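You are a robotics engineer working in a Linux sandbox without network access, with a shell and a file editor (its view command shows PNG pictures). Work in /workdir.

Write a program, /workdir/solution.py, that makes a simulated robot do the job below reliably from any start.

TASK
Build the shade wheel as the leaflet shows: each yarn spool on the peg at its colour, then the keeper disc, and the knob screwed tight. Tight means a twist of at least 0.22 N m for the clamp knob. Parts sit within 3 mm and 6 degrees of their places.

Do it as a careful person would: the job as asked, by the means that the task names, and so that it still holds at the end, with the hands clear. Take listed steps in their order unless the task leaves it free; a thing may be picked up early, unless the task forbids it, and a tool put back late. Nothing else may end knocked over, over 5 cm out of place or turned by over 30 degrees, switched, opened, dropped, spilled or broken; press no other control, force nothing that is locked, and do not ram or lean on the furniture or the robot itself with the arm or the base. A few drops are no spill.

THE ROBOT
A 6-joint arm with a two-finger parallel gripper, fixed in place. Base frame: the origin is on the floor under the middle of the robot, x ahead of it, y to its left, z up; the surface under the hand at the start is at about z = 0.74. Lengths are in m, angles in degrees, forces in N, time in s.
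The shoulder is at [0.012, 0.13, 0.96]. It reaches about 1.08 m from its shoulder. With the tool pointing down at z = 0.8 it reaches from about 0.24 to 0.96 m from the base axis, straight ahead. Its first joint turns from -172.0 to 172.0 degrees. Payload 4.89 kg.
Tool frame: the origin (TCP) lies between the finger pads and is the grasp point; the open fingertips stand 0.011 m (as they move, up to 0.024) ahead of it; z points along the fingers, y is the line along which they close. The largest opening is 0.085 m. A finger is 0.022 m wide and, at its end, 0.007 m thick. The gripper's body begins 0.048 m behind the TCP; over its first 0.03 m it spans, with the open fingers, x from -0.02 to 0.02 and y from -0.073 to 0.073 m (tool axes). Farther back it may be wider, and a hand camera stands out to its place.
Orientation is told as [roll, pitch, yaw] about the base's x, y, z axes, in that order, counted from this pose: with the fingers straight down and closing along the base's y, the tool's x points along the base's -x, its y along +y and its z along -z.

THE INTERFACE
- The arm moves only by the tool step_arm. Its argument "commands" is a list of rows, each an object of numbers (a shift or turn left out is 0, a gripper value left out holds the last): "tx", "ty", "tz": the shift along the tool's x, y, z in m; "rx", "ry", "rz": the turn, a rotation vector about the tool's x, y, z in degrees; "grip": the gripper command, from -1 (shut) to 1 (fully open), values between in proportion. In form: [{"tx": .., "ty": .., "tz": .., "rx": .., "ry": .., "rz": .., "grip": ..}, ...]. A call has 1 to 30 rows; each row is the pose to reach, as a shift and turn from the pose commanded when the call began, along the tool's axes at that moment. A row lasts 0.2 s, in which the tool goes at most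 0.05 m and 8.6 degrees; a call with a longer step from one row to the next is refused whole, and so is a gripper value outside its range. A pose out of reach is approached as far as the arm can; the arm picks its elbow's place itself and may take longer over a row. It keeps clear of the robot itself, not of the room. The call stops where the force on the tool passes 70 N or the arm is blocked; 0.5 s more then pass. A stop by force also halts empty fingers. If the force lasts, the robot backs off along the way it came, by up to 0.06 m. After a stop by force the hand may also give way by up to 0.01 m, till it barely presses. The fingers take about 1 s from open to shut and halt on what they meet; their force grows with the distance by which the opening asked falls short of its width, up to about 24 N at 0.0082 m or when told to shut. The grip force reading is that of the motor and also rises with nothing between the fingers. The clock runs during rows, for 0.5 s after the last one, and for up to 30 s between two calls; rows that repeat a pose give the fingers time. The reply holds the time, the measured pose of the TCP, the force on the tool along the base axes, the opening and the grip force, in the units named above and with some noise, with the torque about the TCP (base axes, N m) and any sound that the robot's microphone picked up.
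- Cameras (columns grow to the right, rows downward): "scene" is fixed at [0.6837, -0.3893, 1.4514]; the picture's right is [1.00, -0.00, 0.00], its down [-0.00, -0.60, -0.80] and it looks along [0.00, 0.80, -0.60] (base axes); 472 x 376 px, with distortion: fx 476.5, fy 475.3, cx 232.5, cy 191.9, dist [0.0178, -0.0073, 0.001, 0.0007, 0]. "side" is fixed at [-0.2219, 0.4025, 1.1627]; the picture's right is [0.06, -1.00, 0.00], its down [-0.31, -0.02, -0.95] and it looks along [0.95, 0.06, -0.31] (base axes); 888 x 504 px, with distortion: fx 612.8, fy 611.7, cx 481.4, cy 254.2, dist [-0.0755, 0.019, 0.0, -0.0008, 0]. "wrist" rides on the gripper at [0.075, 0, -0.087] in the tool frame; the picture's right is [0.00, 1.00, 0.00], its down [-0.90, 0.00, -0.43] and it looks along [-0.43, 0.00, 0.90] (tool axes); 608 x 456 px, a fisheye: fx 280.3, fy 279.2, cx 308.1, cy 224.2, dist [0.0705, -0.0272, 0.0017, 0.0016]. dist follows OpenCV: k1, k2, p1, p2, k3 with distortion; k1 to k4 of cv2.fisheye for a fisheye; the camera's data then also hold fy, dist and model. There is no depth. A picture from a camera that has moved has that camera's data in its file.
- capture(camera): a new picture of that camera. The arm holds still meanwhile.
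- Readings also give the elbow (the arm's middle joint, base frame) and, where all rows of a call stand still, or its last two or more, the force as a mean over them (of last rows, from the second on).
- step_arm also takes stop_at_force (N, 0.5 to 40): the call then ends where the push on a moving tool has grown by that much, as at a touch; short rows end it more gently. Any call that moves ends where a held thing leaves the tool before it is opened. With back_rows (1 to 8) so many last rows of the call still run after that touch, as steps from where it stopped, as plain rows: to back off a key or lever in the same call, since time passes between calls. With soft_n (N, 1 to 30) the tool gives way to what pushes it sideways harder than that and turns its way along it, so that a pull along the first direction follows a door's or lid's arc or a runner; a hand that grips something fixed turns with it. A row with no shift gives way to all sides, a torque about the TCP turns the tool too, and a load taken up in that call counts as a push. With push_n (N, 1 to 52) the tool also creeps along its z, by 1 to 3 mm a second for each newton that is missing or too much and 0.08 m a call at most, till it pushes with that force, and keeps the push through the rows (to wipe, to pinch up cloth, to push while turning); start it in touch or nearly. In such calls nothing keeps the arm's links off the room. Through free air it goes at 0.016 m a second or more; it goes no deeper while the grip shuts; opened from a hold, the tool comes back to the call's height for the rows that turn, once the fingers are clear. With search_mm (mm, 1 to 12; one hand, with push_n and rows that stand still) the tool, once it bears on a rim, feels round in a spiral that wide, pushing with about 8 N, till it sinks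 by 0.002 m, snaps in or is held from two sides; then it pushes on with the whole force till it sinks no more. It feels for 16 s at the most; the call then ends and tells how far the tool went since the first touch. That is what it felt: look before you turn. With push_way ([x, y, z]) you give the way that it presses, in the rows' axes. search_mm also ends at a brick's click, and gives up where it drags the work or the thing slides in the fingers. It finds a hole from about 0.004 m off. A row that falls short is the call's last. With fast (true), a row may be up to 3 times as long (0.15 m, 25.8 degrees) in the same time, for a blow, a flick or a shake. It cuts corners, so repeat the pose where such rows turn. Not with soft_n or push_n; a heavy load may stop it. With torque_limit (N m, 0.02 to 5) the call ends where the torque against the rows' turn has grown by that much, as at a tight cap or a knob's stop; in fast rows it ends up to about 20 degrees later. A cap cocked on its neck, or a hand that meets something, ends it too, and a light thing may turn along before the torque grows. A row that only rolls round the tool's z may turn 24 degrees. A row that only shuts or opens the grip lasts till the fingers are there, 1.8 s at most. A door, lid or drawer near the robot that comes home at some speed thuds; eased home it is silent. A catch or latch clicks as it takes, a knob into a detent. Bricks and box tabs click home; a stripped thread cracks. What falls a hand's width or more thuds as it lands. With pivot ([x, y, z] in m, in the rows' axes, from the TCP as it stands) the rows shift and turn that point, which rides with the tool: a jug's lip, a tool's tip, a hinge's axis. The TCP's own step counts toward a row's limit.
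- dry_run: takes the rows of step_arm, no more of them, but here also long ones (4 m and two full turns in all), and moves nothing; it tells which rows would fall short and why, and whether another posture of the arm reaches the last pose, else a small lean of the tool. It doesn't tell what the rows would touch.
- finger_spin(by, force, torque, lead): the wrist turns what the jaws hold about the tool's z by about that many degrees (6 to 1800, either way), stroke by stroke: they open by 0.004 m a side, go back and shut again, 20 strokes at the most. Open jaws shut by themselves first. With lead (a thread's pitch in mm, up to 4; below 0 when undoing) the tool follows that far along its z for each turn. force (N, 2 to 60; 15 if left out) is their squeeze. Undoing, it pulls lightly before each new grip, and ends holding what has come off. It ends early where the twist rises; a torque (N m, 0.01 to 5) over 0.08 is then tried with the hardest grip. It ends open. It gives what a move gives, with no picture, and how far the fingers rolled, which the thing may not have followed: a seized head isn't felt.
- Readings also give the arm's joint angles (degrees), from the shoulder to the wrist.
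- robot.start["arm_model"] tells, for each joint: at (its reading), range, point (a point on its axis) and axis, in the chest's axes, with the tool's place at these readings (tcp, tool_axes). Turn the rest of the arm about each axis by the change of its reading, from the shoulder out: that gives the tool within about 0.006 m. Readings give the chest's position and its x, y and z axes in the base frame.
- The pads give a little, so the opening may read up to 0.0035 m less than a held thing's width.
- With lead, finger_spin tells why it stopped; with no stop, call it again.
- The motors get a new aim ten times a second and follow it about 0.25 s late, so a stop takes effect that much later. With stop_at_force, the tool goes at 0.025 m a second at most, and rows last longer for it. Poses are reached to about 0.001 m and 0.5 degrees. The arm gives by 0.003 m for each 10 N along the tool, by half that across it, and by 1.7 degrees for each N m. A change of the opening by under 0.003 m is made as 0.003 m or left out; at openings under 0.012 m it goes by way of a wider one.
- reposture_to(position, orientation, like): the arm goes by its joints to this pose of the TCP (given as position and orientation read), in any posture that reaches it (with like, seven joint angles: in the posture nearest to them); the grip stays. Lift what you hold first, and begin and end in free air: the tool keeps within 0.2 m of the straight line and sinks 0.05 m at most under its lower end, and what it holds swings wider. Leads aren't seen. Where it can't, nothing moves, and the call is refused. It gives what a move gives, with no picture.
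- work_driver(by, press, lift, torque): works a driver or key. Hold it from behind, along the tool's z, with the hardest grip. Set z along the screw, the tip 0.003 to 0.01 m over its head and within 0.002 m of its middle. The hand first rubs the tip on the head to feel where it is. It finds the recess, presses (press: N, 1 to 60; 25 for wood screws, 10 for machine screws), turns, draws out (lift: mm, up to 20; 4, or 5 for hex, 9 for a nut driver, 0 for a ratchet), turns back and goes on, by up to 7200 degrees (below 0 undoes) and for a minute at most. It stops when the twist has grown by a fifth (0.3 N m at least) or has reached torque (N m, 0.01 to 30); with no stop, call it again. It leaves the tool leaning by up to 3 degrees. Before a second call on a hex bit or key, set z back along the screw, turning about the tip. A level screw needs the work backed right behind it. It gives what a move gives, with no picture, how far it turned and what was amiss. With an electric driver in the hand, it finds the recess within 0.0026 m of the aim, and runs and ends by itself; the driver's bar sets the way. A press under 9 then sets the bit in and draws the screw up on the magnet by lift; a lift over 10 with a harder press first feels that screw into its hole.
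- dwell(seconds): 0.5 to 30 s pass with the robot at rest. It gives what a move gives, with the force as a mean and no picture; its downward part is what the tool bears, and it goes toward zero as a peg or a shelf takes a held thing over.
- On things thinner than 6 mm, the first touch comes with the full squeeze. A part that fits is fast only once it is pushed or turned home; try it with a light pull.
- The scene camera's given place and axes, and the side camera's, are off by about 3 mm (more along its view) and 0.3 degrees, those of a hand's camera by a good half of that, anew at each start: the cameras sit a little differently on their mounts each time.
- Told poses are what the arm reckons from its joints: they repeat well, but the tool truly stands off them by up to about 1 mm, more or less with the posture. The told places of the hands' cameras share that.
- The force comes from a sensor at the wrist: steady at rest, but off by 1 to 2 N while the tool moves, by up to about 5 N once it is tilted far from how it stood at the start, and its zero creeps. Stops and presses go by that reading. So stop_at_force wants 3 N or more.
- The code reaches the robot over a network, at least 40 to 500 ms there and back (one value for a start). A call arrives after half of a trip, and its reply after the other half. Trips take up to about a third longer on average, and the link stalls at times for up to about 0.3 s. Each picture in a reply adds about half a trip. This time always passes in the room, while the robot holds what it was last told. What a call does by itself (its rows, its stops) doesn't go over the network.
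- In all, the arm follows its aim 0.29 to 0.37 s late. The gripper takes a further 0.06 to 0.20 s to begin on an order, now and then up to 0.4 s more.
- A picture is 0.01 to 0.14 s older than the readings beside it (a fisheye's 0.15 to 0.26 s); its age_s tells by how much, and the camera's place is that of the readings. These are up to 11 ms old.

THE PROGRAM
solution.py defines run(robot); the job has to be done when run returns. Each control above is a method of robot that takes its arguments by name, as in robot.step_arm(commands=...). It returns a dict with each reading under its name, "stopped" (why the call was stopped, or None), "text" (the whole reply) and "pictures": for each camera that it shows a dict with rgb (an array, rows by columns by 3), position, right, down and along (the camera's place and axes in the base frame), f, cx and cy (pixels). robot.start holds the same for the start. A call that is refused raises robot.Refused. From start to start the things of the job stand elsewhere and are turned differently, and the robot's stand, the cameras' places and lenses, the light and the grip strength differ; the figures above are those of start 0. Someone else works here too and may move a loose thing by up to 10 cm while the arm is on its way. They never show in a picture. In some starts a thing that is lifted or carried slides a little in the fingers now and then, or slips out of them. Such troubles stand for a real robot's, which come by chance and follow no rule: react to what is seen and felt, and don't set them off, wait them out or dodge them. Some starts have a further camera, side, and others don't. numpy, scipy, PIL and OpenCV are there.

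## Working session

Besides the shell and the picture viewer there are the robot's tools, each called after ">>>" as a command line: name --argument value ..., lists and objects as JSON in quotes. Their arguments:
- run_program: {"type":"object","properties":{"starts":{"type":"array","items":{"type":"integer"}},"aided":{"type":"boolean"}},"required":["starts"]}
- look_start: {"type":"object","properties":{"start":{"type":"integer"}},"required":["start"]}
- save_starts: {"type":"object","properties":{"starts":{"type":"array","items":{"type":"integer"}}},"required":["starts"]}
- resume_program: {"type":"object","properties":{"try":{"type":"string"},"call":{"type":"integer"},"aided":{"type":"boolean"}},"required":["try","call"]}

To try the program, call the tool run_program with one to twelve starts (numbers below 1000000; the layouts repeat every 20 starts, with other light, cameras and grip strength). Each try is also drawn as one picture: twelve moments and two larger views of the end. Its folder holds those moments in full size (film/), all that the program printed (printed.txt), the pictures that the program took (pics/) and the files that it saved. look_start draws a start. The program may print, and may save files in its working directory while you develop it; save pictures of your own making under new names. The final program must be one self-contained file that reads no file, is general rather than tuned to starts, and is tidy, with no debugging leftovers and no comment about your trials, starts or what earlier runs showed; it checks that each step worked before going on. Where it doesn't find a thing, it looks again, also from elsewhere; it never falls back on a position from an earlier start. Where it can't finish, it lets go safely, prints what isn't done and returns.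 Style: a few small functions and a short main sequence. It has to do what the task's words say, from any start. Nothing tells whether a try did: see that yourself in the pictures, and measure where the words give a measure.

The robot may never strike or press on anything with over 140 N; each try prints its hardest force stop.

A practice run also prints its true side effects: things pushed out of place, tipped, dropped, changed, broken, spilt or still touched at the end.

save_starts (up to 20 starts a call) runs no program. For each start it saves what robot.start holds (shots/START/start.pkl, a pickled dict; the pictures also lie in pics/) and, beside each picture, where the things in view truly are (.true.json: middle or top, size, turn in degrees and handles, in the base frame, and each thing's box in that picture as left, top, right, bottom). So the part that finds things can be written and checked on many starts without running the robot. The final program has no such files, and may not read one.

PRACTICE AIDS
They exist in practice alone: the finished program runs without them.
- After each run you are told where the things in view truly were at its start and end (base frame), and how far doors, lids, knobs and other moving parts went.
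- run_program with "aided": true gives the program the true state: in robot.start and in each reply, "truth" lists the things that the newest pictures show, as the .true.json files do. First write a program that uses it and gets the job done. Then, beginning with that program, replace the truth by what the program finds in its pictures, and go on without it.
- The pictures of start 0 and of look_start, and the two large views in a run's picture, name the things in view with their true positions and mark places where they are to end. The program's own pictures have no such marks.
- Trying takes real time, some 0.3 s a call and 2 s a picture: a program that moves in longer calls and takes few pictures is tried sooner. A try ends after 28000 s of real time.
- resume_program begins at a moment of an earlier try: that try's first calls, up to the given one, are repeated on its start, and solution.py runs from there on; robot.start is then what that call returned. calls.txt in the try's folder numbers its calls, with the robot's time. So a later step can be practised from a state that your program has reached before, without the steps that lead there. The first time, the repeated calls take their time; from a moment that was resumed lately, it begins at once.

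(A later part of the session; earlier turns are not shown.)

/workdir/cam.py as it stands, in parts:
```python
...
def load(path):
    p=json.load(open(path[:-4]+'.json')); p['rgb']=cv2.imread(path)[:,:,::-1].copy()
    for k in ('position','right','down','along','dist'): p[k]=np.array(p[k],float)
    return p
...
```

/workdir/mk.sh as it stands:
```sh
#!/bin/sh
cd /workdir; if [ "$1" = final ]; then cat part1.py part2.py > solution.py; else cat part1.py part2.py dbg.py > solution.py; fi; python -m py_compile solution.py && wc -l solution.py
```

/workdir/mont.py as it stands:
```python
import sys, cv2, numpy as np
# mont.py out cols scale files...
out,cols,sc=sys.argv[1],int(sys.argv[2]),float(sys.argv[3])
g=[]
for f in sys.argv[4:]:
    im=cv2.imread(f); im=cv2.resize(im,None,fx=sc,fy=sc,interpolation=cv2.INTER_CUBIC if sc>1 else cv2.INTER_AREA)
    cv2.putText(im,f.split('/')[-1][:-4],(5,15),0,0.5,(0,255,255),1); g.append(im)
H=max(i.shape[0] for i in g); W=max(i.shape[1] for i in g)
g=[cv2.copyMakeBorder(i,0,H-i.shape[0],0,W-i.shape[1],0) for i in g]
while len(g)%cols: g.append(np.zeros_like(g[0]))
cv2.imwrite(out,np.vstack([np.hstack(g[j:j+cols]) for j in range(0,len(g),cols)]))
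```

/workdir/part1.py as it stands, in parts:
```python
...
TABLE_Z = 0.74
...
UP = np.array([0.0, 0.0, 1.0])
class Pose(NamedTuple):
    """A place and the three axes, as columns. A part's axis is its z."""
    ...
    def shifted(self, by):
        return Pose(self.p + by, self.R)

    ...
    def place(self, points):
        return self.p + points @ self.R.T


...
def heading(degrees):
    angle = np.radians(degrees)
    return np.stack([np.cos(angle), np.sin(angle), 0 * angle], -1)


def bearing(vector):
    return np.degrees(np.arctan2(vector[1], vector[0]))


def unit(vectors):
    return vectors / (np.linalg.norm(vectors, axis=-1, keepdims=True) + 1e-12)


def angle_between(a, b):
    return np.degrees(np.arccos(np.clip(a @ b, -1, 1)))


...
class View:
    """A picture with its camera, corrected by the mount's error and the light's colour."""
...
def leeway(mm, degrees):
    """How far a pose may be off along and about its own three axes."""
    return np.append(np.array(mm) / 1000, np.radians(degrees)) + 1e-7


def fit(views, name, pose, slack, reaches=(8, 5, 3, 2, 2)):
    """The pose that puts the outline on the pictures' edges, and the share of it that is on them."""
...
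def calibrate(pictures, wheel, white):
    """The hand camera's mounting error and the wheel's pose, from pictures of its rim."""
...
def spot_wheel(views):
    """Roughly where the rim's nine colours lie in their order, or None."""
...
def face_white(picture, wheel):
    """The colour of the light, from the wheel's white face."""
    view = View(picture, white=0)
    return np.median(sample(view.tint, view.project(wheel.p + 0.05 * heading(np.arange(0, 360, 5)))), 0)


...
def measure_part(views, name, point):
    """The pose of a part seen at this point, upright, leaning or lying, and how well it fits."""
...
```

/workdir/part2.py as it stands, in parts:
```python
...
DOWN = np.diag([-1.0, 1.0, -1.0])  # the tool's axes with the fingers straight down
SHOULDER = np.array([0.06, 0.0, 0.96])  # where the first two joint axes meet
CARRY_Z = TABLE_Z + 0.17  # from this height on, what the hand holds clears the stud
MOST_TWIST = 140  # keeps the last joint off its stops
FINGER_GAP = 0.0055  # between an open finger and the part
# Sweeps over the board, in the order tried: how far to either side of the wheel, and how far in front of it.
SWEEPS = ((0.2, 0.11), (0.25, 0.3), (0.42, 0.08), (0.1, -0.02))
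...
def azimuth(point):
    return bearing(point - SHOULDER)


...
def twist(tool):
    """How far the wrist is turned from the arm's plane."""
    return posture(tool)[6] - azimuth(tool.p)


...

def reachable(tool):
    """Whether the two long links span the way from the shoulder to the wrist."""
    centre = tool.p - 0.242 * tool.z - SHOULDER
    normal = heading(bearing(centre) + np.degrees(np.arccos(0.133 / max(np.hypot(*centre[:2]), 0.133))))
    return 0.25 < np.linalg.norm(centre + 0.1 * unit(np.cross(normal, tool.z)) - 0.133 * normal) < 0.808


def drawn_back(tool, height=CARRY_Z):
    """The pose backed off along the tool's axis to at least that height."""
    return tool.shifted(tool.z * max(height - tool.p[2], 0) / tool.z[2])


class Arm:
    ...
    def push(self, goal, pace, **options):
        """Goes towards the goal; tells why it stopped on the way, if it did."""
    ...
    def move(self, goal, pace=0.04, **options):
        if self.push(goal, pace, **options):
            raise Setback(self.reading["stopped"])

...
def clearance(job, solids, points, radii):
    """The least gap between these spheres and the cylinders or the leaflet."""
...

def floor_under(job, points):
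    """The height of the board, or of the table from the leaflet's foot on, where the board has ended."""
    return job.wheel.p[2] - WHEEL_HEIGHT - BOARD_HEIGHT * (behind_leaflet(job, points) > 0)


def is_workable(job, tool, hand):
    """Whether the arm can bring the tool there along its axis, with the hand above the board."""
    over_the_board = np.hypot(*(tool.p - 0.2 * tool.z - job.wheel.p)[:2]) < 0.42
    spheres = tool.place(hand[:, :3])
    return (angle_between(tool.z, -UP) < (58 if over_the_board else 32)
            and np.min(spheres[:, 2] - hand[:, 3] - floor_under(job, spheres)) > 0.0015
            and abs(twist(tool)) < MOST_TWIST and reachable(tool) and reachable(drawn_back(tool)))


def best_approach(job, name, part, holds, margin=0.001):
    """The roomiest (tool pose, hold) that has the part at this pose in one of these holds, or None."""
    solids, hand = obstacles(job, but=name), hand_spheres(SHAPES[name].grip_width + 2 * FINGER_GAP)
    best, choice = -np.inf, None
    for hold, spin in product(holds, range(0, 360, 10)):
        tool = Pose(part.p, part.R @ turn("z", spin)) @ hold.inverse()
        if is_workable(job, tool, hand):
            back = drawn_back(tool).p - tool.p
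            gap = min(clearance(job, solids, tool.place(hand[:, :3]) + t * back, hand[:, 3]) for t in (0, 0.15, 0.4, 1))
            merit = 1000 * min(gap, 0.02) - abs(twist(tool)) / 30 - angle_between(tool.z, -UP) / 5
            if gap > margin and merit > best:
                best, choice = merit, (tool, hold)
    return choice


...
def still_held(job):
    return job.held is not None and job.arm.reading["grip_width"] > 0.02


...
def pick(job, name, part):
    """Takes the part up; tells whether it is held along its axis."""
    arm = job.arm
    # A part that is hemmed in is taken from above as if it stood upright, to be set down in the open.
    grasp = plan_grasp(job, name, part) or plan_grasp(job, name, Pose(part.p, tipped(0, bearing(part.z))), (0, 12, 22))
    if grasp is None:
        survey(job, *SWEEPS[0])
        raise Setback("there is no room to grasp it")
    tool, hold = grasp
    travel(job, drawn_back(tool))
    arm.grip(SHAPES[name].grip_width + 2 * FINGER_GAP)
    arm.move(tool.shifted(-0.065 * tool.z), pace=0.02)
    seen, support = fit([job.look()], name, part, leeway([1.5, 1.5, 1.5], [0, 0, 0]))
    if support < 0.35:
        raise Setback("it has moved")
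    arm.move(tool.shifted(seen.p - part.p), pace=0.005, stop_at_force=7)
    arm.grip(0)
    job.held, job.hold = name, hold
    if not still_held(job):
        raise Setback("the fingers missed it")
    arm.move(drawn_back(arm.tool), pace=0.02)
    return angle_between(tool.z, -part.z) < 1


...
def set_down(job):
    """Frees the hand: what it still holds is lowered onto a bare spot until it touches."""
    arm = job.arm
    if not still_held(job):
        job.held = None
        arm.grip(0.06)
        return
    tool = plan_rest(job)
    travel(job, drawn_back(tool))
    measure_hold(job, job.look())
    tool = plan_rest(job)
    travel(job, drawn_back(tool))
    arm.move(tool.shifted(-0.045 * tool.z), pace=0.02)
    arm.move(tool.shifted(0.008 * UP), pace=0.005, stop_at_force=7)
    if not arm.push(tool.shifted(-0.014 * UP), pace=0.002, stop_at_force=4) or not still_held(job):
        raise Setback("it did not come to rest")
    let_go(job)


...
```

```bash
cd /workdir && python - <<'E'
import glob
calls=[l.split() for l in open('runs/025_start312/calls.txt')]
caps=[i for i,c in enumerate(calls) if c[-1]=='capture']
fs=sorted(glob.glob('runs/025_start312/pics/*.png')); fs=[f for f in fs if not f.split('/')[-1].startswith('000')]
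m={int(f.split('/')[-1][:3]):i for f,i in zip(fs,caps)}
print(' '.join(f"{c[0]}:{c[1]}{c[-1][0]}" for c in calls[m[193]:m[211]+1]))
E
a=runs/025_start312/pics; python mont.py v/m.png 3 0.62 $a/193_wrist.png $a/201_wrist.png $a/211_wrist.png
```

```text
160:299.3c 161:303.3s 162:305.6s 163:308.3s 164:309.8s 165:314.0s 166:315.3d 167:315.6c 168:317.0s 169:319.4s 170:322.2s 171:324.6s 172:326.0s 173:329.1s 174:333.3s 175:334.6d 176:334.9c
```

View /workdir/v/m.png

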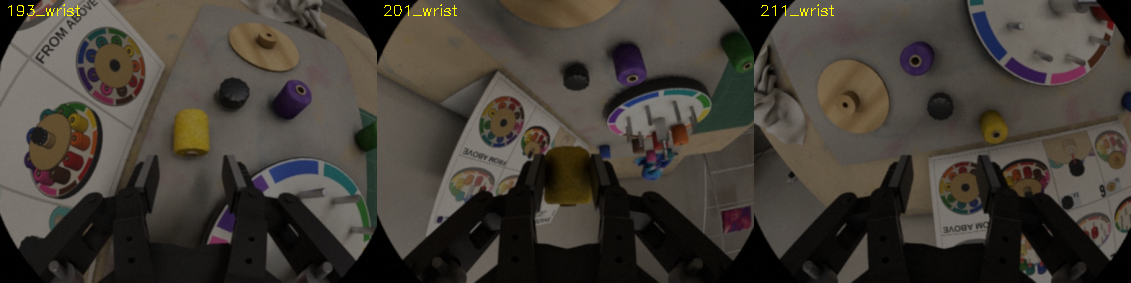

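```bash
cd /workdir; cat > solution.py <<'E'
def run(robot):
    s = robot.start
    print({k: v for k, v in s.items() if k in ("position", "orientation", "ft_force", "moment", "grip_width", "stopped")})
E
```

```text
(no output)
```

>>> resume_program --try "025_start312" --call 162

```text
start 312: the program ran to its end; ended at 306 s after 0 calls; force stops 0; side effects: wheel base is still touched; wheel yellow is still touched; picture: runs/027_start312/film.png
truly, at the start (base frame, m): wheel base middle [0.614, 0.418, 0.803], turned -135.0 degrees; red yarn spool middle [0.4, 0.512, 0.771], turned -44.0 degrees; orange yarn spool middle [0.756, 0.17, 0.771], turned -71.0 degrees; yellow yarn spool middle [0.556, 0.819, 0.757], turned 143.0 degrees; green yarn spool middle [0.655, 0.221, 0.771], turned 163.0 degrees; teal yarn spool middle [0.329, 0.629, 0.771], turned -6.0 degrees; blue yarn spool middle [0.59, 0.675, 0.771], turned -143.0 degrees; purple yarn spool middle [0.768, 0.322, 0.771], turned 135.0 degrees; pink yarn spool middle [0.384, 0.668, 0.771], turned -88.0 degrees; brown yarn spool middle [0.527, 0.583, 0.771], turned -103.0 degrees; keeper disc middle [0.876, 0.258, 0.76], turned -16.0 degrees; clamp knob middle [0.812, 0.38, 0.762], turned 80.0 degrees; tie-dyed t-shirt middle [0.234, 0.795, 0.772], its own corners (two of the hem, then the upper outer ends) [[0.174, 0.848, 0.741], [0.231, 0.802, 0.741], [0.199, 0.691, 0.741], [0.249, 0.888, 0.741]], the middle of its top edge [0.277, 0.719, 0.745], 21% lying open
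truly, at the end (base frame, m): wheel base middle [0.615, 0.418, 0.803], turned -135.0 degrees; red yarn spool middle [0.564, 0.467, 0.795], turned -58.0 degrees; orange yarn spool middle [0.544, 0.423, 0.795], turned -33.0 degrees; yellow yarn spool middle [0.794, 0.451, 0.766], turned 60.0 degrees; green yarn spool middle [0.656, 0.221, 0.771], turned 163.0 degrees; teal yarn spool middle [0.329, 0.629, 0.771], turned -6.0 degrees; blue yarn spool middle [0.59, 0.675, 0.771], turned -143.0 degrees; purple yarn spool middle [0.768, 0.322, 0.771], turned 135.0 degrees; pink yarn spool middle [0.384, 0.668, 0.771], turned -88.0 degrees; brown yarn spool middle [0.527, 0.583, 0.771], turned -103.0 degrees; keeper disc middle [0.876, 0.258, 0.76], turned -16.0 degrees; clamp knob middle [0.812, 0.38, 0.762], turned 80.0 degrees; yarn board middle [0.641, 0.45, 0.744], turned -45.0 degrees; shade wheel leaflet middle [0.831, 0.64, 0.873], turned -45.0 degrees; bandana middle [0.952, 0.089, 0.765], its own corners [[0.951, 0.06, 0.741], [0.848, 0.06, 0.747], [0.977, 0.044, 0.765], [1.043, 0.171, 0.741]], 17% lying open
{'stopped': None, 'position': [0.7867, 0.4544, 0.7893], 'orientation': [-1.5, 46.6, 148.5], 'ft_force': [-0.1, -1.5, 0.4], 'moment': [0.12, -0.05, 0.13], 'grip_width': 0.0348}
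```

```bash
cd /workdir && cp final_v2.py solution.py && cat > ev16.py <<'E'
import cam,glob
exec(open('part1.py').read()+open('part2.py').read())
d='runs/025_start312/pics/'; fs=sorted(glob.glob(d+'*_wrist.png')); fs=[f for f in fs if '/000_' not in f]
P=[cam.load(f) for f in fs[:5]]; w=spot_wheel([View(P[0])]); white=face_white(P[-1],w); m,w=calibrate(P,w,white)
V=lambda k: View(cam.load(f'{d}{k:03d}_wrist.png'),m,white)
print(np.round(m[:3]*1e3,1),white,w.p)
for p in ([.794,.451,.766],):
    pose,s=measure_part([V(183),V(186)],'yellow',np.array(p)); print(pose.p,angle_between(pose.z,UP),bearing(pose.z),s)
    q,s=fit([V(193)],'yellow',pose,leeway([1.5]*3,[0]*3)); print(q.p,s)
c=V(193).camera; print('cam',c.p)
pic=cam.load(d+'193_wrist.png'); y=pic['right']; z=unit(-.43*pic['down']+.9*pic['along']); x=np.cross(y,z); tcp=pic['position']-.075*x+.087*z; print('tcp',tcp,'goal',tcp+.065*z,z)
E
python ev16.py
```

```text
[0.3 1.2 3. ] [0.01784032 0.04811196] [0.61421563 0.41804419 0.77274853]
[0.7923049  0.44950409 0.76456765] 89.10889060180459 -30.362370575670425 0.8833333333333333
[0.79242642 0.44879195 0.76445636] 0.9166666666666666
cam [0.73496078 0.48368651 0.93131132]
tcp [0.74368329 0.47829001 0.82008555] goal [0.7838422  0.45459566 0.77479935] [ 0.61782945 -0.3645284  -0.69671072]
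```

```bash
cd /workdir && cp part2.py part2_b025.py && python - <<'E'
s=open('part2.py').read()
def rep(old,new,n=1):
    global s
    assert s.count(old)==n,(old,s.count(old)); s=s.replace(old,new)
a=s.index('def reachable(tool):'); b=s.index('def drawn_back(')
s=s[:a]+'''def wrist_link(tool):
    """Points along the level link from the wrist to the forearm. It hangs low when the tool leans outward."""
    centre = tool.p - 0.242 * tool.z
    normal = heading(azimuth(centre) + np.degrees(np.arccos(0.133 / max(np.hypot(*(centre - SHOULDER)[:2]), 0.133))))
    return centre + 0.1 * unit(np.cross(normal, tool.z)) - np.outer(np.linspace(0, 0.133, 4), normal)


def reachable(tool):
    """Whether the two long links span the way from the shoulder to the wrist."""
    return 0.25 < np.linalg.norm(wrist_link(tool)[-1] - SHOULDER) < 0.808


'''+s[b:]
rep('''MOST_TWIST = 140  # keeps the last joint off its stops
''','''MOST_TWIST = 140  # keeps the last joint off its stops
WRIST_RADIUS = 0.07  # takes in the joints' housings
''')
rep('''def floor_under(job, points):''','''def room(job, solids, tool, hand):
    """The least gap round the hand and the wrist on their way in to this pose."""
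    poses = [tool.shifted(share * (drawn_back(tool).p - tool.p)) for share in (0, 0.15, 0.4, 1)]
    return min(min(clearance(job, solids, pose.place(hand[:, :3]), hand[:, 3]),
                   clearance(job, solids, wrist_link(pose), WRIST_RADIUS)) for pose in poses)


def floor_under(job, points):''')
rep('''    """Whether the arm can bring the tool there along its axis, with the hand above the board."""''','''    """Whether the arm can bring the tool there along its axis, with the hand and the wrist above the board."""''')
rep('''            and abs(twist(tool)) < MOST_TWIST''','''            and wrist_link(tool)[0, 2] - WRIST_RADIUS > TABLE_Z + 0.05
            and abs(twist(tool)) < MOST_TWIST''')
rep('''            back = drawn_back(tool).p - tool.p
            gap = min(clearance(job, solids, tool.place(hand[:, :3]) + t * back, hand[:, 3]) for t in (0, 0.15, 0.4, 1))
''','''            gap = room(job, solids, tool, hand)
''')
rep('''    arm.move(tool.shifted(-0.045 * tool.z), pace=0.02)
    arm.move(tool.shifted(0.008 * UP), pace=0.005, stop_at_force=7)
    if not arm.push(tool.shifted(-0.014 * UP), pace=0.002, stop_at_force=4) or not still_held(job):
''','''    arm.move(tool.shifted(-0.065 * tool.z), pace=0.02)
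    touched = (arm.push(tool.shifted(0.008 * UP), pace=0.005, stop_at_force=7)
               or arm.push(tool.shifted(-0.014 * UP), pace=0.002, stop_at_force=4))
    if not touched or not still_held(job):
''')
open('part2.py','w').write(s)
E
awk 'length>120' part2.py
cat > ev17.py <<'E'
import pickle
exec(open('part1.py').read()+open('part2.py').read())
s=pickle.load(open('shots/10/start.pkl','rb')); M=s['arm_model']; J=M['joints'] if 'joints' in M else M
q=[59.8,34.7,0,136.2,209.8,117.6,29.9]
js=J if isinstance(J,list) else [J[k] for k in J if k not in('tcp','tool_axes')]
R,t=np.eye(3),np.zeros(3); ch=np.array([0,0,.96])
for j,a in zip(js,q):
    p,ax=R@j['point']+t,R@np.array(j['axis']); print((p+ch).round(3),ax.round(2),end=' | ')
    if np.linalg.norm(ax)>.5:
        r=Rotation.from_rotvec(unit(ax)*(a-j['at']),degrees=True).as_matrix(); R,t=r@R,r@(t-p)+p
tool=Pose(np.array([.3003,.4574,.8181]),Rotation.from_euler('xyz',[0,-46.3,20],degrees=True).as_matrix()@DOWN)
print('\nmine',wrist_link(tool)[[0,-1]].round(3).tolist(),(tool.p-.242*tool.z).round(3))
for z in (.7748,.7893):
    tool=Pose(np.array([.785,.4544,z]),Rotation.from_euler('xyz',[-1.5,46.6,148.5],degrees=True).as_matrix()@DOWN)
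    L=wrist_link(tool); L=np.linspace(L[0],L[-1],50); print('to stud tip',np.linalg.norm(L-[.614,.418,.857],axis=1).min().round(3))
E
python ev17.py; OMP_NUM_THREADS=1 python ev6.py | grep -v "^[0-9]*  minseat 12" | cut -c1-150
```

```text
0 disc:12/l12/g106 0/l0/g68 seat g15 | knob:12/l12/g25 0/l0/g32 seat g12 minseat 12 1s
2 yellow:12/l12/g14 0/l0/g47 seat g14 minseat 12 1s
6 yellow:105/l25/g7 45/l45/g12 0/l0/g34 seat g14 minseat 12 1s
7 green:90/l0/g119 45/l45/g21 0/l0/g34 seat g14 minseat 12 1s
8 red:90/l0/g9 45/l45/g15 0/l0/g34 seat g14 minseat 12 1s
10 green:90/l0/g118 45/l45/g28 0/l0/g34 seat g14 minseat 12 1s
12 yellow:105/l15/g57 45/l45/g26 0/l0/g32 seat g14 minseat 12 1s
17 teal:90/l0/g119 45/l45/g20 0/l0/g38 seat g14 | disc:12/l12/g81 0/l0/g143 seat g15 | knob:12/l12/g30 0/l0/g38 seat g12 minseat 12 1s
18 green:90/l0/g142 45/l45/g16 0/l0/g36 seat g14 minseat 12 1sTraceback (most recent call last):
  File "/workdir/ev17.py", line 8, in <module>
    p,ax=R@j['point']+t,R@np.array(j['axis']); print((p+ch).round(3),ax.round(2),end=' | ')
           ~^^^^^^^^^
TypeError: list indices must be integers or slices, not str
```

```bash
cd /workdir && python - <<'E'
import pickle
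M=pickle.load(open('shots/10/start.pkl','rb'))['arm_model']; print(str(M)[:330])
E
sed -i "s/^js=.*/js=[v for v in M.values() if isinstance(v,list) and isinstance(v[0],dict)] or [list(M.values())[0]['joints']]; js=js[0]/" ev17.py; python ev17.py 2>&1 | tail -5
```

```text
{'at': [15.47, 7.01, 0.0, 89.07, 96.09, 90.03, 15.42], 'range': [[-170.0, 170.0], [-95.0, 112.0], [0.0, 0.0], [2.0, 164.0], [-66.0, 273.0], [-170.0, 170.0], [-175.0, 175.0]], 'point': [[0.06, 0.0, 0.0], [0.0232, 0.133, 0.0], [0.0232, 0.133, 0.0], [0.1081, 0.0206, 0.4218], [0.4838, 0.1245, 0.3803], [0.4499, 0.2469, 0.3803], [0.54
Traceback (most recent call last):
  File "/workdir/ev17.py", line 5, in <module>
    js=[v for v in M.values() if isinstance(v,list) and isinstance(v[0],dict)] or [list(M.values())[0]['joints']]; js=js[0]
                                                                                   ~~~~~~~~~~~~~~~~~~~^^^^^^^^^^
TypeError: list indices must be integers or slices, not str
```

```bash
cd /workdir && sed -i "s/^js=.*/js=[dict(at=a,point=np.array(p),axis=x) for a,p,x in zip(M['at'],M['point'],M['axis'])]/" ev17.py; python ev17.py 2>&1 | tail -5; sed -i 's/jobs=.*/jobs=[(i,k,None) for i in range(20) for k in range(12)]+[(i,k,("disc","knob")[k%2]) for i in range(20) for k in range(8)]+[(i,k,"yellow") for i in (2,6,12) for k in range(20)]/' ev15.py; OMP_NUM_THREADS=1 timeout 550 python ev15.py
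```

```text
[0.06 0.   0.96] [0. 0. 1.] | [-0.059  0.069  0.96 ] [-0.86  0.5   0.  ] | [-0.059  0.069  0.96 ] [0. 0. 0.] | [0.176 0.213 1.309] [-0.86  0.5  -0.  ] | [0.207 0.266 0.922] [ 0.86 -0.5   0.  ] | [0.097 0.33  0.922] [-0.39 -0.67 -0.63] | [0.204 0.422 0.916] [ 0.68  0.25 -0.69] | 
mine [[0.097, 0.33, 0.923], [0.212, 0.263, 0.923]] [0.136 0.398 0.985]
to stud tip 0.041
to stud tip 0.056
any 400 bad 0
yellow 60 bad 4
  (6, 'yellow', [0.58, 0.811, 0.758], 90, [0.269, 0.25], ['NOGRASP'])
  (12, 'yellow', [0.645, 0.808, 0.758], 90, [0.274, 0.251], ['NOGRASP'])
  (12, 'yellow', [0.627, 0.775, 0.758], 90, [0.238, 0.241], ['NOGRASP'])
  (12, 'yellow', [0.584, 0.737, 0.758], 90, [0.181, 0.244], ['NOGRASP'])
```

```bash
cd /workdir && ./mk.sh final; awk 'length>120' solution.py; grep -nE "open\(|truth|debug|DEBUG|pickle" solution.py; md5sum solution.py; cp solution.py final_v3.py
```

```text
958 solution.py
edc5fad2c37bdae3e308fbbb4d77a12a  solution.py
```

>>> run_program --starts '[300,301,302,303,304,305,306,307,308,309]'

```text
start 300: the program ran to its end; ended at 1021 s after 447 calls; force stops 0; side effects: none; picture: runs/028_start300/film.png
truly, at the start (base frame, m): wheel base middle [0.697, 0.436, 0.803], turned -45.0 degrees; red yarn spool middle [0.416, 0.462, 0.771], turned 166.0 degrees; orange yarn spool middle [0.807, 0.122, 0.771], turned 145.0 degrees; yellow yarn spool middle [0.527, 0.702, 0.771], turned 0.0 degrees; green yarn spool middle [0.67, 0.199, 0.771], turned -90.0 degrees; teal yarn spool middle [0.34, 0.5, 0.767], turned 60.0 degrees; blue yarn spool middle [0.605, 0.612, 0.771], turned 135.0 degrees; purple yarn spool middle [0.812, 0.327, 0.771], turned 57.0 degrees; pink yarn spool middle [0.418,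 0.607, 0.771], turned -12.0 degrees; brown yarn spool middle [0.536, 0.505, 0.771], turned -103.0 degrees; keeper disc middle [0.94, 0.225, 0.76], turned -47.0 degrees; clamp knob middle [0.887, 0.387, 0.762], turned 108.0 degrees
truly, at the end (base frame, m): wheel base middle [0.697, 0.436, 0.803], turned -45.0 degrees; red yarn spool middle [0.647, 0.386, 0.795], turned 93.0 degrees; orange yarn spool middle [0.691, 0.366, 0.795], turned 134.0 degrees; yellow yarn spool middle [0.737, 0.378, 0.795], turned -23.0 degrees; green yarn spool middle [0.764, 0.417, 0.795], turned -64.0 degrees; teal yarn spool middle [0.761, 0.464, 0.795], turned 80.0 degrees; blue yarn spool middle [0.727, 0.5, 0.795], turned 59.0 degrees; purple yarn spool middle [0.679, 0.504, 0.795], turned 78.0 degrees; pink yarn spool middle [0.639, 0.476, 0.795], turned -47.0 degrees; brown yarn spool middle [0.628, 0.429, 0.795], turned -51.0 degrees; keeper disc middle [0.698, 0.436, 0.83], turned -21.0 degrees; clamp knob middle [0.697, 0.436, 0.855], turned 95.0 degrees; yarn board middle [0.676, 0.414, 0.744], turned -45.0 degrees; shade wheel leaflet middle [0.866, 0.604, 0.873], turned -45.0 degrees
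pink: the fingers missed it
The shade wheel is built and its knob is tight.

start 301: the program ran to its end; ended at 838 s after 399 calls; force stops 0; side effects: none; picture: runs/028_start301/film.png
truly, at the start (base frame, m): wheel base middle [0.514, 0.398, 0.803], turned -44.0 degrees; red yarn spool middle [0.337, 0.485, 0.771], turned 135.0 degrees; orange yarn spool middle [0.726, 0.136, 0.771], turned 124.0 degrees; yellow yarn spool middle [0.363, 0.711, 0.771], turned -125.0 degrees; green yarn spool middle [0.561, 0.216, 0.771], turned 155.0 degrees; teal yarn spool middle [0.199, 0.436, 0.762], turned 162.0 degrees; blue yarn spool middle [0.456, 0.616, 0.771], turned -52.0 degrees; purple yarn spool middle [0.634, 0.277, 0.771], turned -149.0 degrees; pink yarn spool middle [0.313, 0.575, 0.771], turned -14.0 degrees; brown yarn spool middle [0.4, 0.549, 0.771], turned 135.0 degrees; keeper disc middle [0.782, 0.238, 0.76], turned 135.0 degrees; clamp knob middle [0.729, 0.354, 0.762], turned 135.0 degrees; yarn board middle [0.535, 0.414, 0.744], turned -45.0 degrees; shade wheel leaflet middle [0.725, 0.604, 0.873], turned -45.0 degrees
truly, at the end (base frame, m): wheel base middle [0.514, 0.398, 0.803], turned -44.0 degrees; red yarn spool middle [0.465, 0.348, 0.795], turned 61.0 degrees; orange yarn spool middle [0.51, 0.328, 0.795], turned 109.0 degrees; yellow yarn spool middle [0.555, 0.341, 0.795], turned -157.0 degrees; green yarn spool middle [0.582, 0.381, 0.795], turned 163.0 degrees; teal yarn spool middle [0.577, 0.429, 0.795], turned 174.0 degrees; blue yarn spool middle [0.542, 0.463, 0.795], turned -134.0 degrees; purple yarn spool middle [0.494, 0.466, 0.795], turned -160.0 degrees; pink yarn spool middle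 [0.456, 0.437, 0.795], turned -26.0 degrees; brown yarn spool middle [0.445, 0.39, 0.795], turned 175.0 degrees; keeper disc middle [0.515, 0.398, 0.83], turned 159.0 degrees; clamp knob middle [0.514, 0.398, 0.855], turned 129.0 degrees; yarn board middle [0.535, 0.414, 0.744], turned -45.0 degrees; shade wheel leaflet middle [0.725, 0.604, 0.873], turned -45.0 degrees
green: it has moved
The shade wheel is built and its knob is tight.

start 302: the program ran to its end; ended at 909 s after 431 calls; force stops 0; side effects: none; picture: runs/028_start302/film.png
truly, at the start (base frame, m): wheel base middle [0.662, 0.4, 0.803], turned -45.0 degrees; red yarn spool middle [0.443, 0.45, 0.771], turned 135.0 degrees; orange yarn spool middle [0.791, 0.057, 0.771], turned 112.0 degrees; yellow yarn spool middle [0.614, 0.719, 0.762], turned -123.0 degrees; green yarn spool middle [0.519, 0.23, 0.762], turned 59.0 degrees; teal yarn spool middle [0.36, 0.552, 0.771], turned 21.0 degrees; blue yarn spool middle [0.604, 0.59, 0.771], turned -118.0 degrees; purple yarn spool middle [0.752, 0.247, 0.771], turned -88.0 degrees; pink yarn spool middle [0.413, 0.594, 0.771], turned 140.0 degrees; brown yarn spool middle [0.506, 0.479, 0.771], turned 116.0 degrees; keeper disc middle [0.893, 0.19, 0.76], turned -159.0 degrees; clamp knob middle [0.835, 0.319, 0.762], turned 135.0 degrees
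truly, at the end (base frame, m): wheel base middle [0.662, 0.4, 0.803], turned -45.0 degrees; red yarn spool middle [0.612, 0.351, 0.795], turned 69.0 degrees; orange yarn spool middle [0.655, 0.331, 0.795], turned 98.0 degrees; yellow yarn spool middle [0.701, 0.343, 0.795], turned -132.0 degrees; green yarn spool middle [0.73, 0.382, 0.795], turned 72.0 degrees; teal yarn spool middle [0.726, 0.429, 0.795], turned 42.0 degrees; blue yarn spool middle [0.691, 0.464, 0.795], turned 169.0 degrees; purple yarn spool middle [0.643, 0.468, 0.795], turned -90.0 degrees; pink yarn spool middle [0.605, 0.44, 0.795], turned 101.0 degrees; brown yarn spool middle [0.592, 0.394, 0.795], turned 167.0 degrees; keeper disc middle [0.662, 0.4, 0.83], turned -139.0 degrees; clamp knob middle [0.662, 0.4, 0.855], turned 130.0 degrees; yarn board middle [0.641, 0.379, 0.744], turned -45.0 degrees; shade wheel leaflet middle [0.831, 0.569, 0.873], turned -45.0 degrees
yellow: it has moved
The shade wheel is built and its knob is tight.

start 303: the program ran to its end; ended at 821 s after 386 calls; force stops 0; side effects: none; picture: runs/028_start303/film.png
truly, at the start (base frame, m): wheel base middle [0.585, -0.05, 0.803], turned 93.0 degrees; red yarn spool middle [0.482, 0.137, 0.771], turned -108.0 degrees; orange yarn spool middle [0.475, -0.3, 0.771], turned 154.0 degrees; yellow yarn spool middle [0.762, 0.278, 0.771], turned -18.0 degrees; green yarn spool middle [0.56, -0.268, 0.771], turned -136.0 degrees; teal yarn spool middle [0.476, 0.254, 0.771], turned 154.0 degrees; blue yarn spool middle [0.721, 0.126, 0.771], turned 157.0 degrees; purple yarn spool middle [0.637, -0.268, 0.771], turned 117.0 degrees; pink yarn spool middle [0.637, 0.295, 0.771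], turned -164.0 degrees; brown yarn spool middle [0.636, 0.123, 0.771], turned -120.0 degrees; keeper disc middle [0.658, -0.403, 0.76], turned 176.0 degrees; clamp knob middle [0.701, -0.234, 0.762], turned -71.0 degrees; tie-dyed t-shirt middle [0.577, 0.447, 0.772], its own corners (two of the hem, then the upper outer ends) [[0.573, 0.526, 0.741], [0.581, 0.454, 0.741], [0.479, 0.398, 0.741], [0.654, 0.502, 0.741]], the middle of its top edge [0.554, 0.363, 0.745], 21% lying open
truly, at the end (base frame, m): wheel base middle [0.585, -0.05, 0.803], turned 92.0 degrees; red yarn spool middle [0.654, -0.047, 0.795], turned 173.0 degrees; orange yarn spool middle [0.637, -0.003, 0.795], turned 140.0 degrees; yellow yarn spool middle [0.594, 0.019, 0.795], turned -47.0 degrees; green yarn spool middle [0.547, 0.009, 0.795], turned -104.0 degrees; teal yarn spool middle [0.518, -0.029, 0.795], turned 168.0 degrees; blue yarn spool middle [0.521, -0.076, 0.795], turned 77.0 degrees; purple yarn spool middle [0.552, -0.112, 0.795], turned 109.0 degrees; pink yarn spool middle [0.6, -0.118, 0.795], turned 147.0 degrees; brown yarn spool middle [0.641, -0.093, 0.795], turned -80.0 degrees; keeper disc middle [0.585, -0.051, 0.83], turned -165.0 degrees; clamp knob middle [0.585, -0.05, 0.855], turned -77.0 degrees; yarn board middle [0.621, -0.085, 0.744], turned -90.0 degrees; shade wheel leaflet middle [0.89, -0.085, 0.873], turned -90.0 degrees
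The shade wheel is built and its knob is tight.

start 304: the program ran to its end; ended at 724 s after 399 calls; force stops 0; side effects: none; picture: runs/028_start304/film.png
truly, at the start (base frame, m): wheel base middle [0.662, 0.471, 0.803], turned -45.0 degrees; red yarn spool middle [0.403, 0.482, 0.771], turned 102.0 degrees; orange yarn spool middle [0.819, 0.188, 0.771], turned 43.0 degrees; yellow yarn spool middle [0.478, 0.776, 0.771], turned 69.0 degrees; green yarn spool middle [0.638, 0.233, 0.771], turned -21.0 degrees; teal yarn spool middle [0.356, 0.526, 0.771], turned 66.0 degrees; blue yarn spool middle [0.539, 0.649, 0.771], turned -172.0 degrees; purple yarn spool middle [0.768, 0.322, 0.771], turned 135.0 degrees; pink yarn spool middle [0.436, 0.633, 0.771], turned 52.0 degrees; brown yarn spool middle [0.506, 0.584, 0.771], turned 135.0 degrees; keeper disc middle [0.888, 0.273, 0.76], turned 135.0 degrees; clamp knob middle [0.849, 0.417, 0.762], turned -96.0 degrees
truly, at the end (base frame, m): wheel base middle [0.662, 0.471, 0.803], turned -45.0 degrees; red yarn spool middle [0.612, 0.422, 0.795], turned -16.0 degrees; orange yarn spool middle [0.656, 0.402, 0.795], turned 28.0 degrees; yellow yarn spool middle [0.703, 0.413, 0.795], turned -23.0 degrees; green yarn spool middle [0.729, 0.453, 0.795], turned 5.0 degrees; teal yarn spool middle [0.725, 0.5, 0.795], turned 91.0 degrees; blue yarn spool middle [0.691, 0.535, 0.795], turned 107.0 degrees; purple yarn spool middle [0.643, 0.539, 0.795], turned 123.0 degrees; pink yarn spool middle [0.604, 0.511, 0.795], turned 14.0 degrees; brown yarn spool middle [0.592, 0.465, 0.795], turned 178.0 degrees; keeper disc middle [0.662, 0.472, 0.83], turned 148.0 degrees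; clamp knob middle [0.662, 0.471, 0.855], turned -103.0 degrees; yarn board middle [0.641, 0.45, 0.744], turned -45.0 degrees; shade wheel leaflet middle [0.831, 0.64, 0.873], turned -45.0 degrees
yellow: it has moved
The shade wheel is built and its knob is tight.

start 305: the program ran to its end; ended at 744 s after 386 calls; force stops 0; side effects: none; picture: runs/028_start305/film.png
truly, at the start (base frame, m): wheel base middle [0.627, 0.436, 0.803], turned -45.0 degrees; red yarn spool middle [0.357, 0.445, 0.771], turned -78.0 degrees; orange yarn spool middle [0.651, 0.112, 0.766], turned -26.0 degrees; yellow yarn spool middle [0.444, 0.709, 0.771], turned -68.0 degrees; green yarn spool middle [0.495, 0.233, 0.762], turned -87.0 degrees; teal yarn spool middle [0.257, 0.567, 0.771], turned 98.0 degrees; blue yarn spool middle [0.525, 0.646, 0.771], turned -99.0 degrees; purple yarn spool middle [0.721, 0.252, 0.771], turned -175.0 degrees; pink yarn spool middle [0.385, 0.597, 0.771], turned 45.0 degrees; brown yarn spool middle [0.481, 0.501, 0.771], turned 83.0 degrees; keeper disc middle [0.874, 0.229, 0.76], turned -60.0 degrees; clamp knob middle [0.787, 0.388, 0.762], turned -127.0 degrees
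truly, at the end (base frame, m): wheel base middle [0.626, 0.435, 0.803], turned -45.0 degrees; red yarn spool middle [0.576, 0.386, 0.795], turned -150.0 degrees; orange yarn spool middle [0.621, 0.366, 0.795], turned -44.0 degrees; yellow yarn spool middle [0.666, 0.378, 0.795], turned -99.0 degrees; green yarn spool middle [0.694, 0.417, 0.795], turned -74.0 degrees; teal yarn spool middle [0.69, 0.464, 0.795], turned 108.0 degrees; blue yarn spool middle [0.656, 0.499, 0.795], turned -175.0 degrees; purple yarn spool middle [0.608, 0.503, 0.795], turned -179.0 degrees; pink yarn spool middle [0.569, 0.475, 0.795], turned 11.0 degrees; brown yarn spool middle [0.557, 0.429, 0.795], turned 163.0 degrees; keeper disc middle [0.627, 0.436, 0.83], turned -42.0 degrees; clamp knob middle [0.626, 0.435, 0.855], turned -140.0 degrees; yarn board middle [0.605, 0.414, 0.744], turned -45.0 degrees; shade wheel leaflet middle [0.798, 0.609, 0.873], turned -46.0 degrees
The shade wheel is built and its knob is tight.

start 306: the program ran to its end; ended at 894 s after 433 calls; force stops 0; side effects: none; picture: runs/028_start306/film.png
truly, at the start (base frame, m): wheel base middle [0.591, 0.471, 0.803], turned -45.0 degrees; red yarn spool middle [0.346, 0.54, 0.771], turned 6.0 degrees; orange yarn spool middle [0.61, 0.081, 0.762], turned 15.0 degrees; yellow yarn spool middle [0.535, 0.769, 0.757], turned -53.0 degrees; green yarn spool middle [0.518, 0.293, 0.771], turned -168.0 degrees; teal yarn spool middle [0.308, 0.584, 0.771], turned 135.0 degrees; blue yarn spool middle [0.529, 0.649, 0.771], turned -146.0 degrees; purple yarn spool middle [0.686, 0.315, 0.771], turned -146.0 degrees; pink yarn spool middle [0.351, 0.663, 0.771], turned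 75.0 degrees; brown yarn spool middle [0.433, 0.551, 0.771], turned -137.0 degrees; keeper disc middle [0.817, 0.273, 0.76], turned 135.0 degrees; clamp knob middle [0.725, 0.389, 0.762], turned -48.0 degrees
truly, at the end (base frame, m): wheel base middle [0.591, 0.471, 0.803], turned -45.0 degrees; red yarn spool middle [0.541, 0.422, 0.795], turned -115.0 degrees; orange yarn spool middle [0.585, 0.401, 0.795], turned 3.0 degrees; yellow yarn spool middle [0.631, 0.414, 0.795], turned -105.0 degrees; green yarn spool middle [0.658, 0.453, 0.795], turned -154.0 degrees; teal yarn spool middle [0.655, 0.5, 0.795], turned 153.0 degrees; blue yarn spool middle [0.621, 0.535, 0.795], turned 138.0 degrees; purple yarn spool middle [0.573, 0.539, 0.795], turned -153.0 degrees; pink yarn spool middle [0.534, 0.512, 0.795], turned 61.0 degrees; brown yarn spool middle [0.521, 0.464, 0.795], turned -98.0 degrees; keeper disc middle [0.591, 0.471, 0.83], turned 158.0 degrees; clamp knob middle [0.591, 0.471, 0.855], turned -19.0 degrees; yarn board middle [0.57, 0.45, 0.744], turned -45.0 degrees; shade wheel leaflet middle [0.766, 0.646, 0.873], turned -45.0 degrees
The shade wheel is built and its knob is tight.

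start 307: the program ran to its end; ended at 921 s after 438 calls; force stops 0; side effects: none; picture: runs/028_start307/film.png
truly, at the start (base frame, m): wheel base middle [0.626, 0.436, 0.803], turned -45.0 degrees; red yarn spool middle [0.399, 0.536, 0.771], turned -115.0 degrees; orange yarn spool middle [0.736, 0.105, 0.771], turned 5.0 degrees; yellow yarn spool middle [0.488, 0.66, 0.771], turned 82.0 degrees; green yarn spool middle [0.54, 0.192, 0.757], turned -44.0 degrees; teal yarn spool middle [0.305, 0.513, 0.771], turned 5.0 degrees; blue yarn spool middle [0.538, 0.576, 0.771], turned 118.0 degrees; purple yarn spool middle [0.747, 0.308, 0.771], turned 111.0 degrees; pink yarn spool middle [0.377, 0.66, 0.771], turned -40.0 degrees; brown yarn spool middle [0.471, 0.549, 0.771], turned 135.0 degrees; keeper disc middle [0.853, 0.238, 0.76], turned 135.0 degrees; clamp knob middle [0.811, 0.336, 0.762], turned -42.0 degrees
truly, at the end (base frame, m): wheel base middle [0.627, 0.436, 0.803], turned -45.0 degrees; red yarn spool middle [0.576, 0.387, 0.795], turned 167.0 degrees; orange yarn spool middle [0.62, 0.366, 0.795], turned -12.0 degrees; yellow yarn spool middle [0.667, 0.378, 0.795], turned 63.0 degrees; green yarn spool middle [0.694, 0.417, 0.795], turned 89.0 degrees; teal yarn spool middle [0.69, 0.465, 0.795], turned 21.0 degrees; blue yarn spool middle [0.656, 0.5, 0.795], turned 27.0 degrees; purple yarn spool middle [0.608, 0.503, 0.795], turned 97.0 degrees; pink yarn spool middle [0.569, 0.476, 0.795], turned -80.0 degrees; brown yarn spool middle [0.557, 0.43, 0.795], turned 174.0 degrees; keeper disc middle [0.626, 0.436, 0.83], turned 148.0 degrees; clamp knob middle [0.627, 0.436, 0.855], turned -44.0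 degrees; yarn board middle [0.605, 0.414, 0.744], turned -45.0 degrees; shade wheel leaflet middle [0.787, 0.623, 0.873], turned -45.0 degrees
green: stopped in row 14: the held thing left the tool; the commanded pose is now the measured one
green: it has moved
The shade wheel is built and its knob is tight.

start 308: the program ran to its end; ended at 923 s after 431 calls; force stops 0; side effects: none; picture: runs/028_start308/film.png
truly, at the start (base frame, m): wheel base middle [0.641, 0.402, 0.803], turned 45.0 degrees; red yarn spool middle [0.352, 0.372, 0.757], turned 131.0 degrees; orange yarn spool middle [0.713, 0.105, 0.771], turned -139.0 degrees; yellow yarn spool middle [0.506, 0.641, 0.771], turned 135.0 degrees; green yarn spool middle [0.622, 0.204, 0.771], turned 79.0 degrees; teal yarn spool middle [0.328, 0.439, 0.767], turned 171.0 degrees; blue yarn spool middle [0.576, 0.612, 0.771], turned 111.0 degrees; purple yarn spool middle [0.771, 0.224, 0.771], turned 62.0 degrees; pink yarn spool middle [0.381, 0.61, 0.771], turned -70.0 degrees; brown yarn spool middle [0.489, 0.537, 0.771], turned 72.0 degrees; keeper disc middle [0.909, 0.197, 0.76], turned 149.0 degrees; clamp knob middle [0.866, 0.332, 0.762], turned 48.0 degrees; tie-dyed t-shirt middle [0.234, 0.724, 0.772], its own corners (two of the hem, then the upper outer ends) [[0.174, 0.777, 0.741], [0.231, 0.732, 0.741], [0.199, 0.62, 0.741], [0.249, 0.817, 0.741]], the middle of its top edge [0.277, 0.649, 0.745], 21% lying open
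truly, at the end (base frame, m): wheel base middle [0.64, 0.402, 0.803], turned 45.0 degrees; red yarn spool middle [0.689, 0.352, 0.795], turned 7.0 degrees; orange yarn spool middle [0.71, 0.395, 0.795], turned -99.0 degrees; yellow yarn spool middle [0.698, 0.441, 0.795], turned -161.0 degrees; green yarn spool middle [0.658, 0.469, 0.795], turned 41.0 degrees; teal yarn spool middle [0.611, 0.465, 0.795], turned 142.0 degrees; blue yarn spool middle [0.577, 0.431, 0.795], turned 99.0 degrees; purple yarn spool middle [0.573, 0.383, 0.795], turned 119.0 degrees; pink yarn spool middle [0.6, 0.344, 0.795], turned -172.0 degrees; brown yarn spool middle [0.646, 0.332, 0.795], turned 23.0 degrees; keeper disc middle [0.64, 0.401, 0.83], turned 174.0 degrees; clamp knob middle [0.64, 0.402, 0.855], turned 39.0 degrees; yarn board middle [0.641, 0.379, 0.744], turned -45.0 degrees; shade wheel leaflet middle [0.831, 0.569, 0.873], turned -45.0 degrees
The shade wheel is built and its knob is tight.

start 309: the program ran to its end; ended at 759 s after 400 calls; force stops 0; side effects: none; picture: runs/028_start309/film.png
truly, at the start (base frame, m): wheel base middle [0.662, 0.4, 0.803], turned -45.0 degrees; red yarn spool middle [0.455, 0.482, 0.771], turned -20.0 degrees; orange yarn spool middle [0.779, 0.17, 0.771], turned -130.0 degrees; yellow yarn spool middle [0.496, 0.653, 0.771], turned 132.0 degrees; green yarn spool middle [0.622, 0.146, 0.767], turned -27.0 degrees; teal yarn spool middle [0.278, 0.417, 0.762], turned -114.0 degrees; blue yarn spool middle [0.559, 0.593, 0.771], turned 3.0 degrees; purple yarn spool middle [0.724, 0.252, 0.771], turned -83.0 degrees; pink yarn spool middle [0.377, 0.629, 0.771], turned -46.0 degrees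; brown yarn spool middle [0.528, 0.54, 0.771], turned 127.0 degrees; keeper disc middle [0.888, 0.202, 0.76], turned 135.0 degrees; clamp knob middle [0.808, 0.308, 0.762], turned -124.0 degrees
truly, at the end (base frame, m): wheel base middle [0.662, 0.4, 0.803], turned -45.0 degrees; red yarn spool middle [0.613, 0.351, 0.795], turned -84.0 degrees; orange yarn spool middle [0.655, 0.33, 0.795], turned -142.0 degrees; yellow yarn spool middle [0.702, 0.342, 0.795], turned 111.0 degrees; green yarn spool middle [0.729, 0.382, 0.795], turned 2.0 degrees; teal yarn spool middle [0.725, 0.429, 0.795], turned -96.0 degrees; blue yarn spool middle [0.691, 0.464, 0.795], turned -74.0 degrees; purple yarn spool middle [0.644, 0.468, 0.795], turned -137.0 degrees; pink yarn spool middle [0.605, 0.44, 0.795], turned -83.0 degrees; brown yarn spool middle [0.592, 0.394, 0.795], turned 170.0 degrees; keeper disc middle [0.662, 0.4, 0.83], turned 148.0 degrees; clamp knob middle [0.662, 0.4, 0.855], turned -123.0 degrees; yarn board middle [0.641, 0.379, 0.744], turned -45.0 degrees; shade wheel leaflet middle [0.843, 0.57, 0.873], turned -45.0 degrees
red: it has moved
The shade wheel is built and its knob is tight.
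```

```bash
cd /workdir && md5sum solution.py final_v3.py && wc -l solution.py && ls runs | tail -15
```

```text
edc5fad2c37bdae3e308fbbb4d77a12a  solution.py
edc5fad2c37bdae3e308fbbb4d77a12a  final_v3.py
958 solution.py
025_start317
025_start318
025_start319
026_start310
027_start312
028_start300
028_start301
028_start302
028_start303
028_start304
028_start305
028_start306
028_start307
028_start308
028_start309
```

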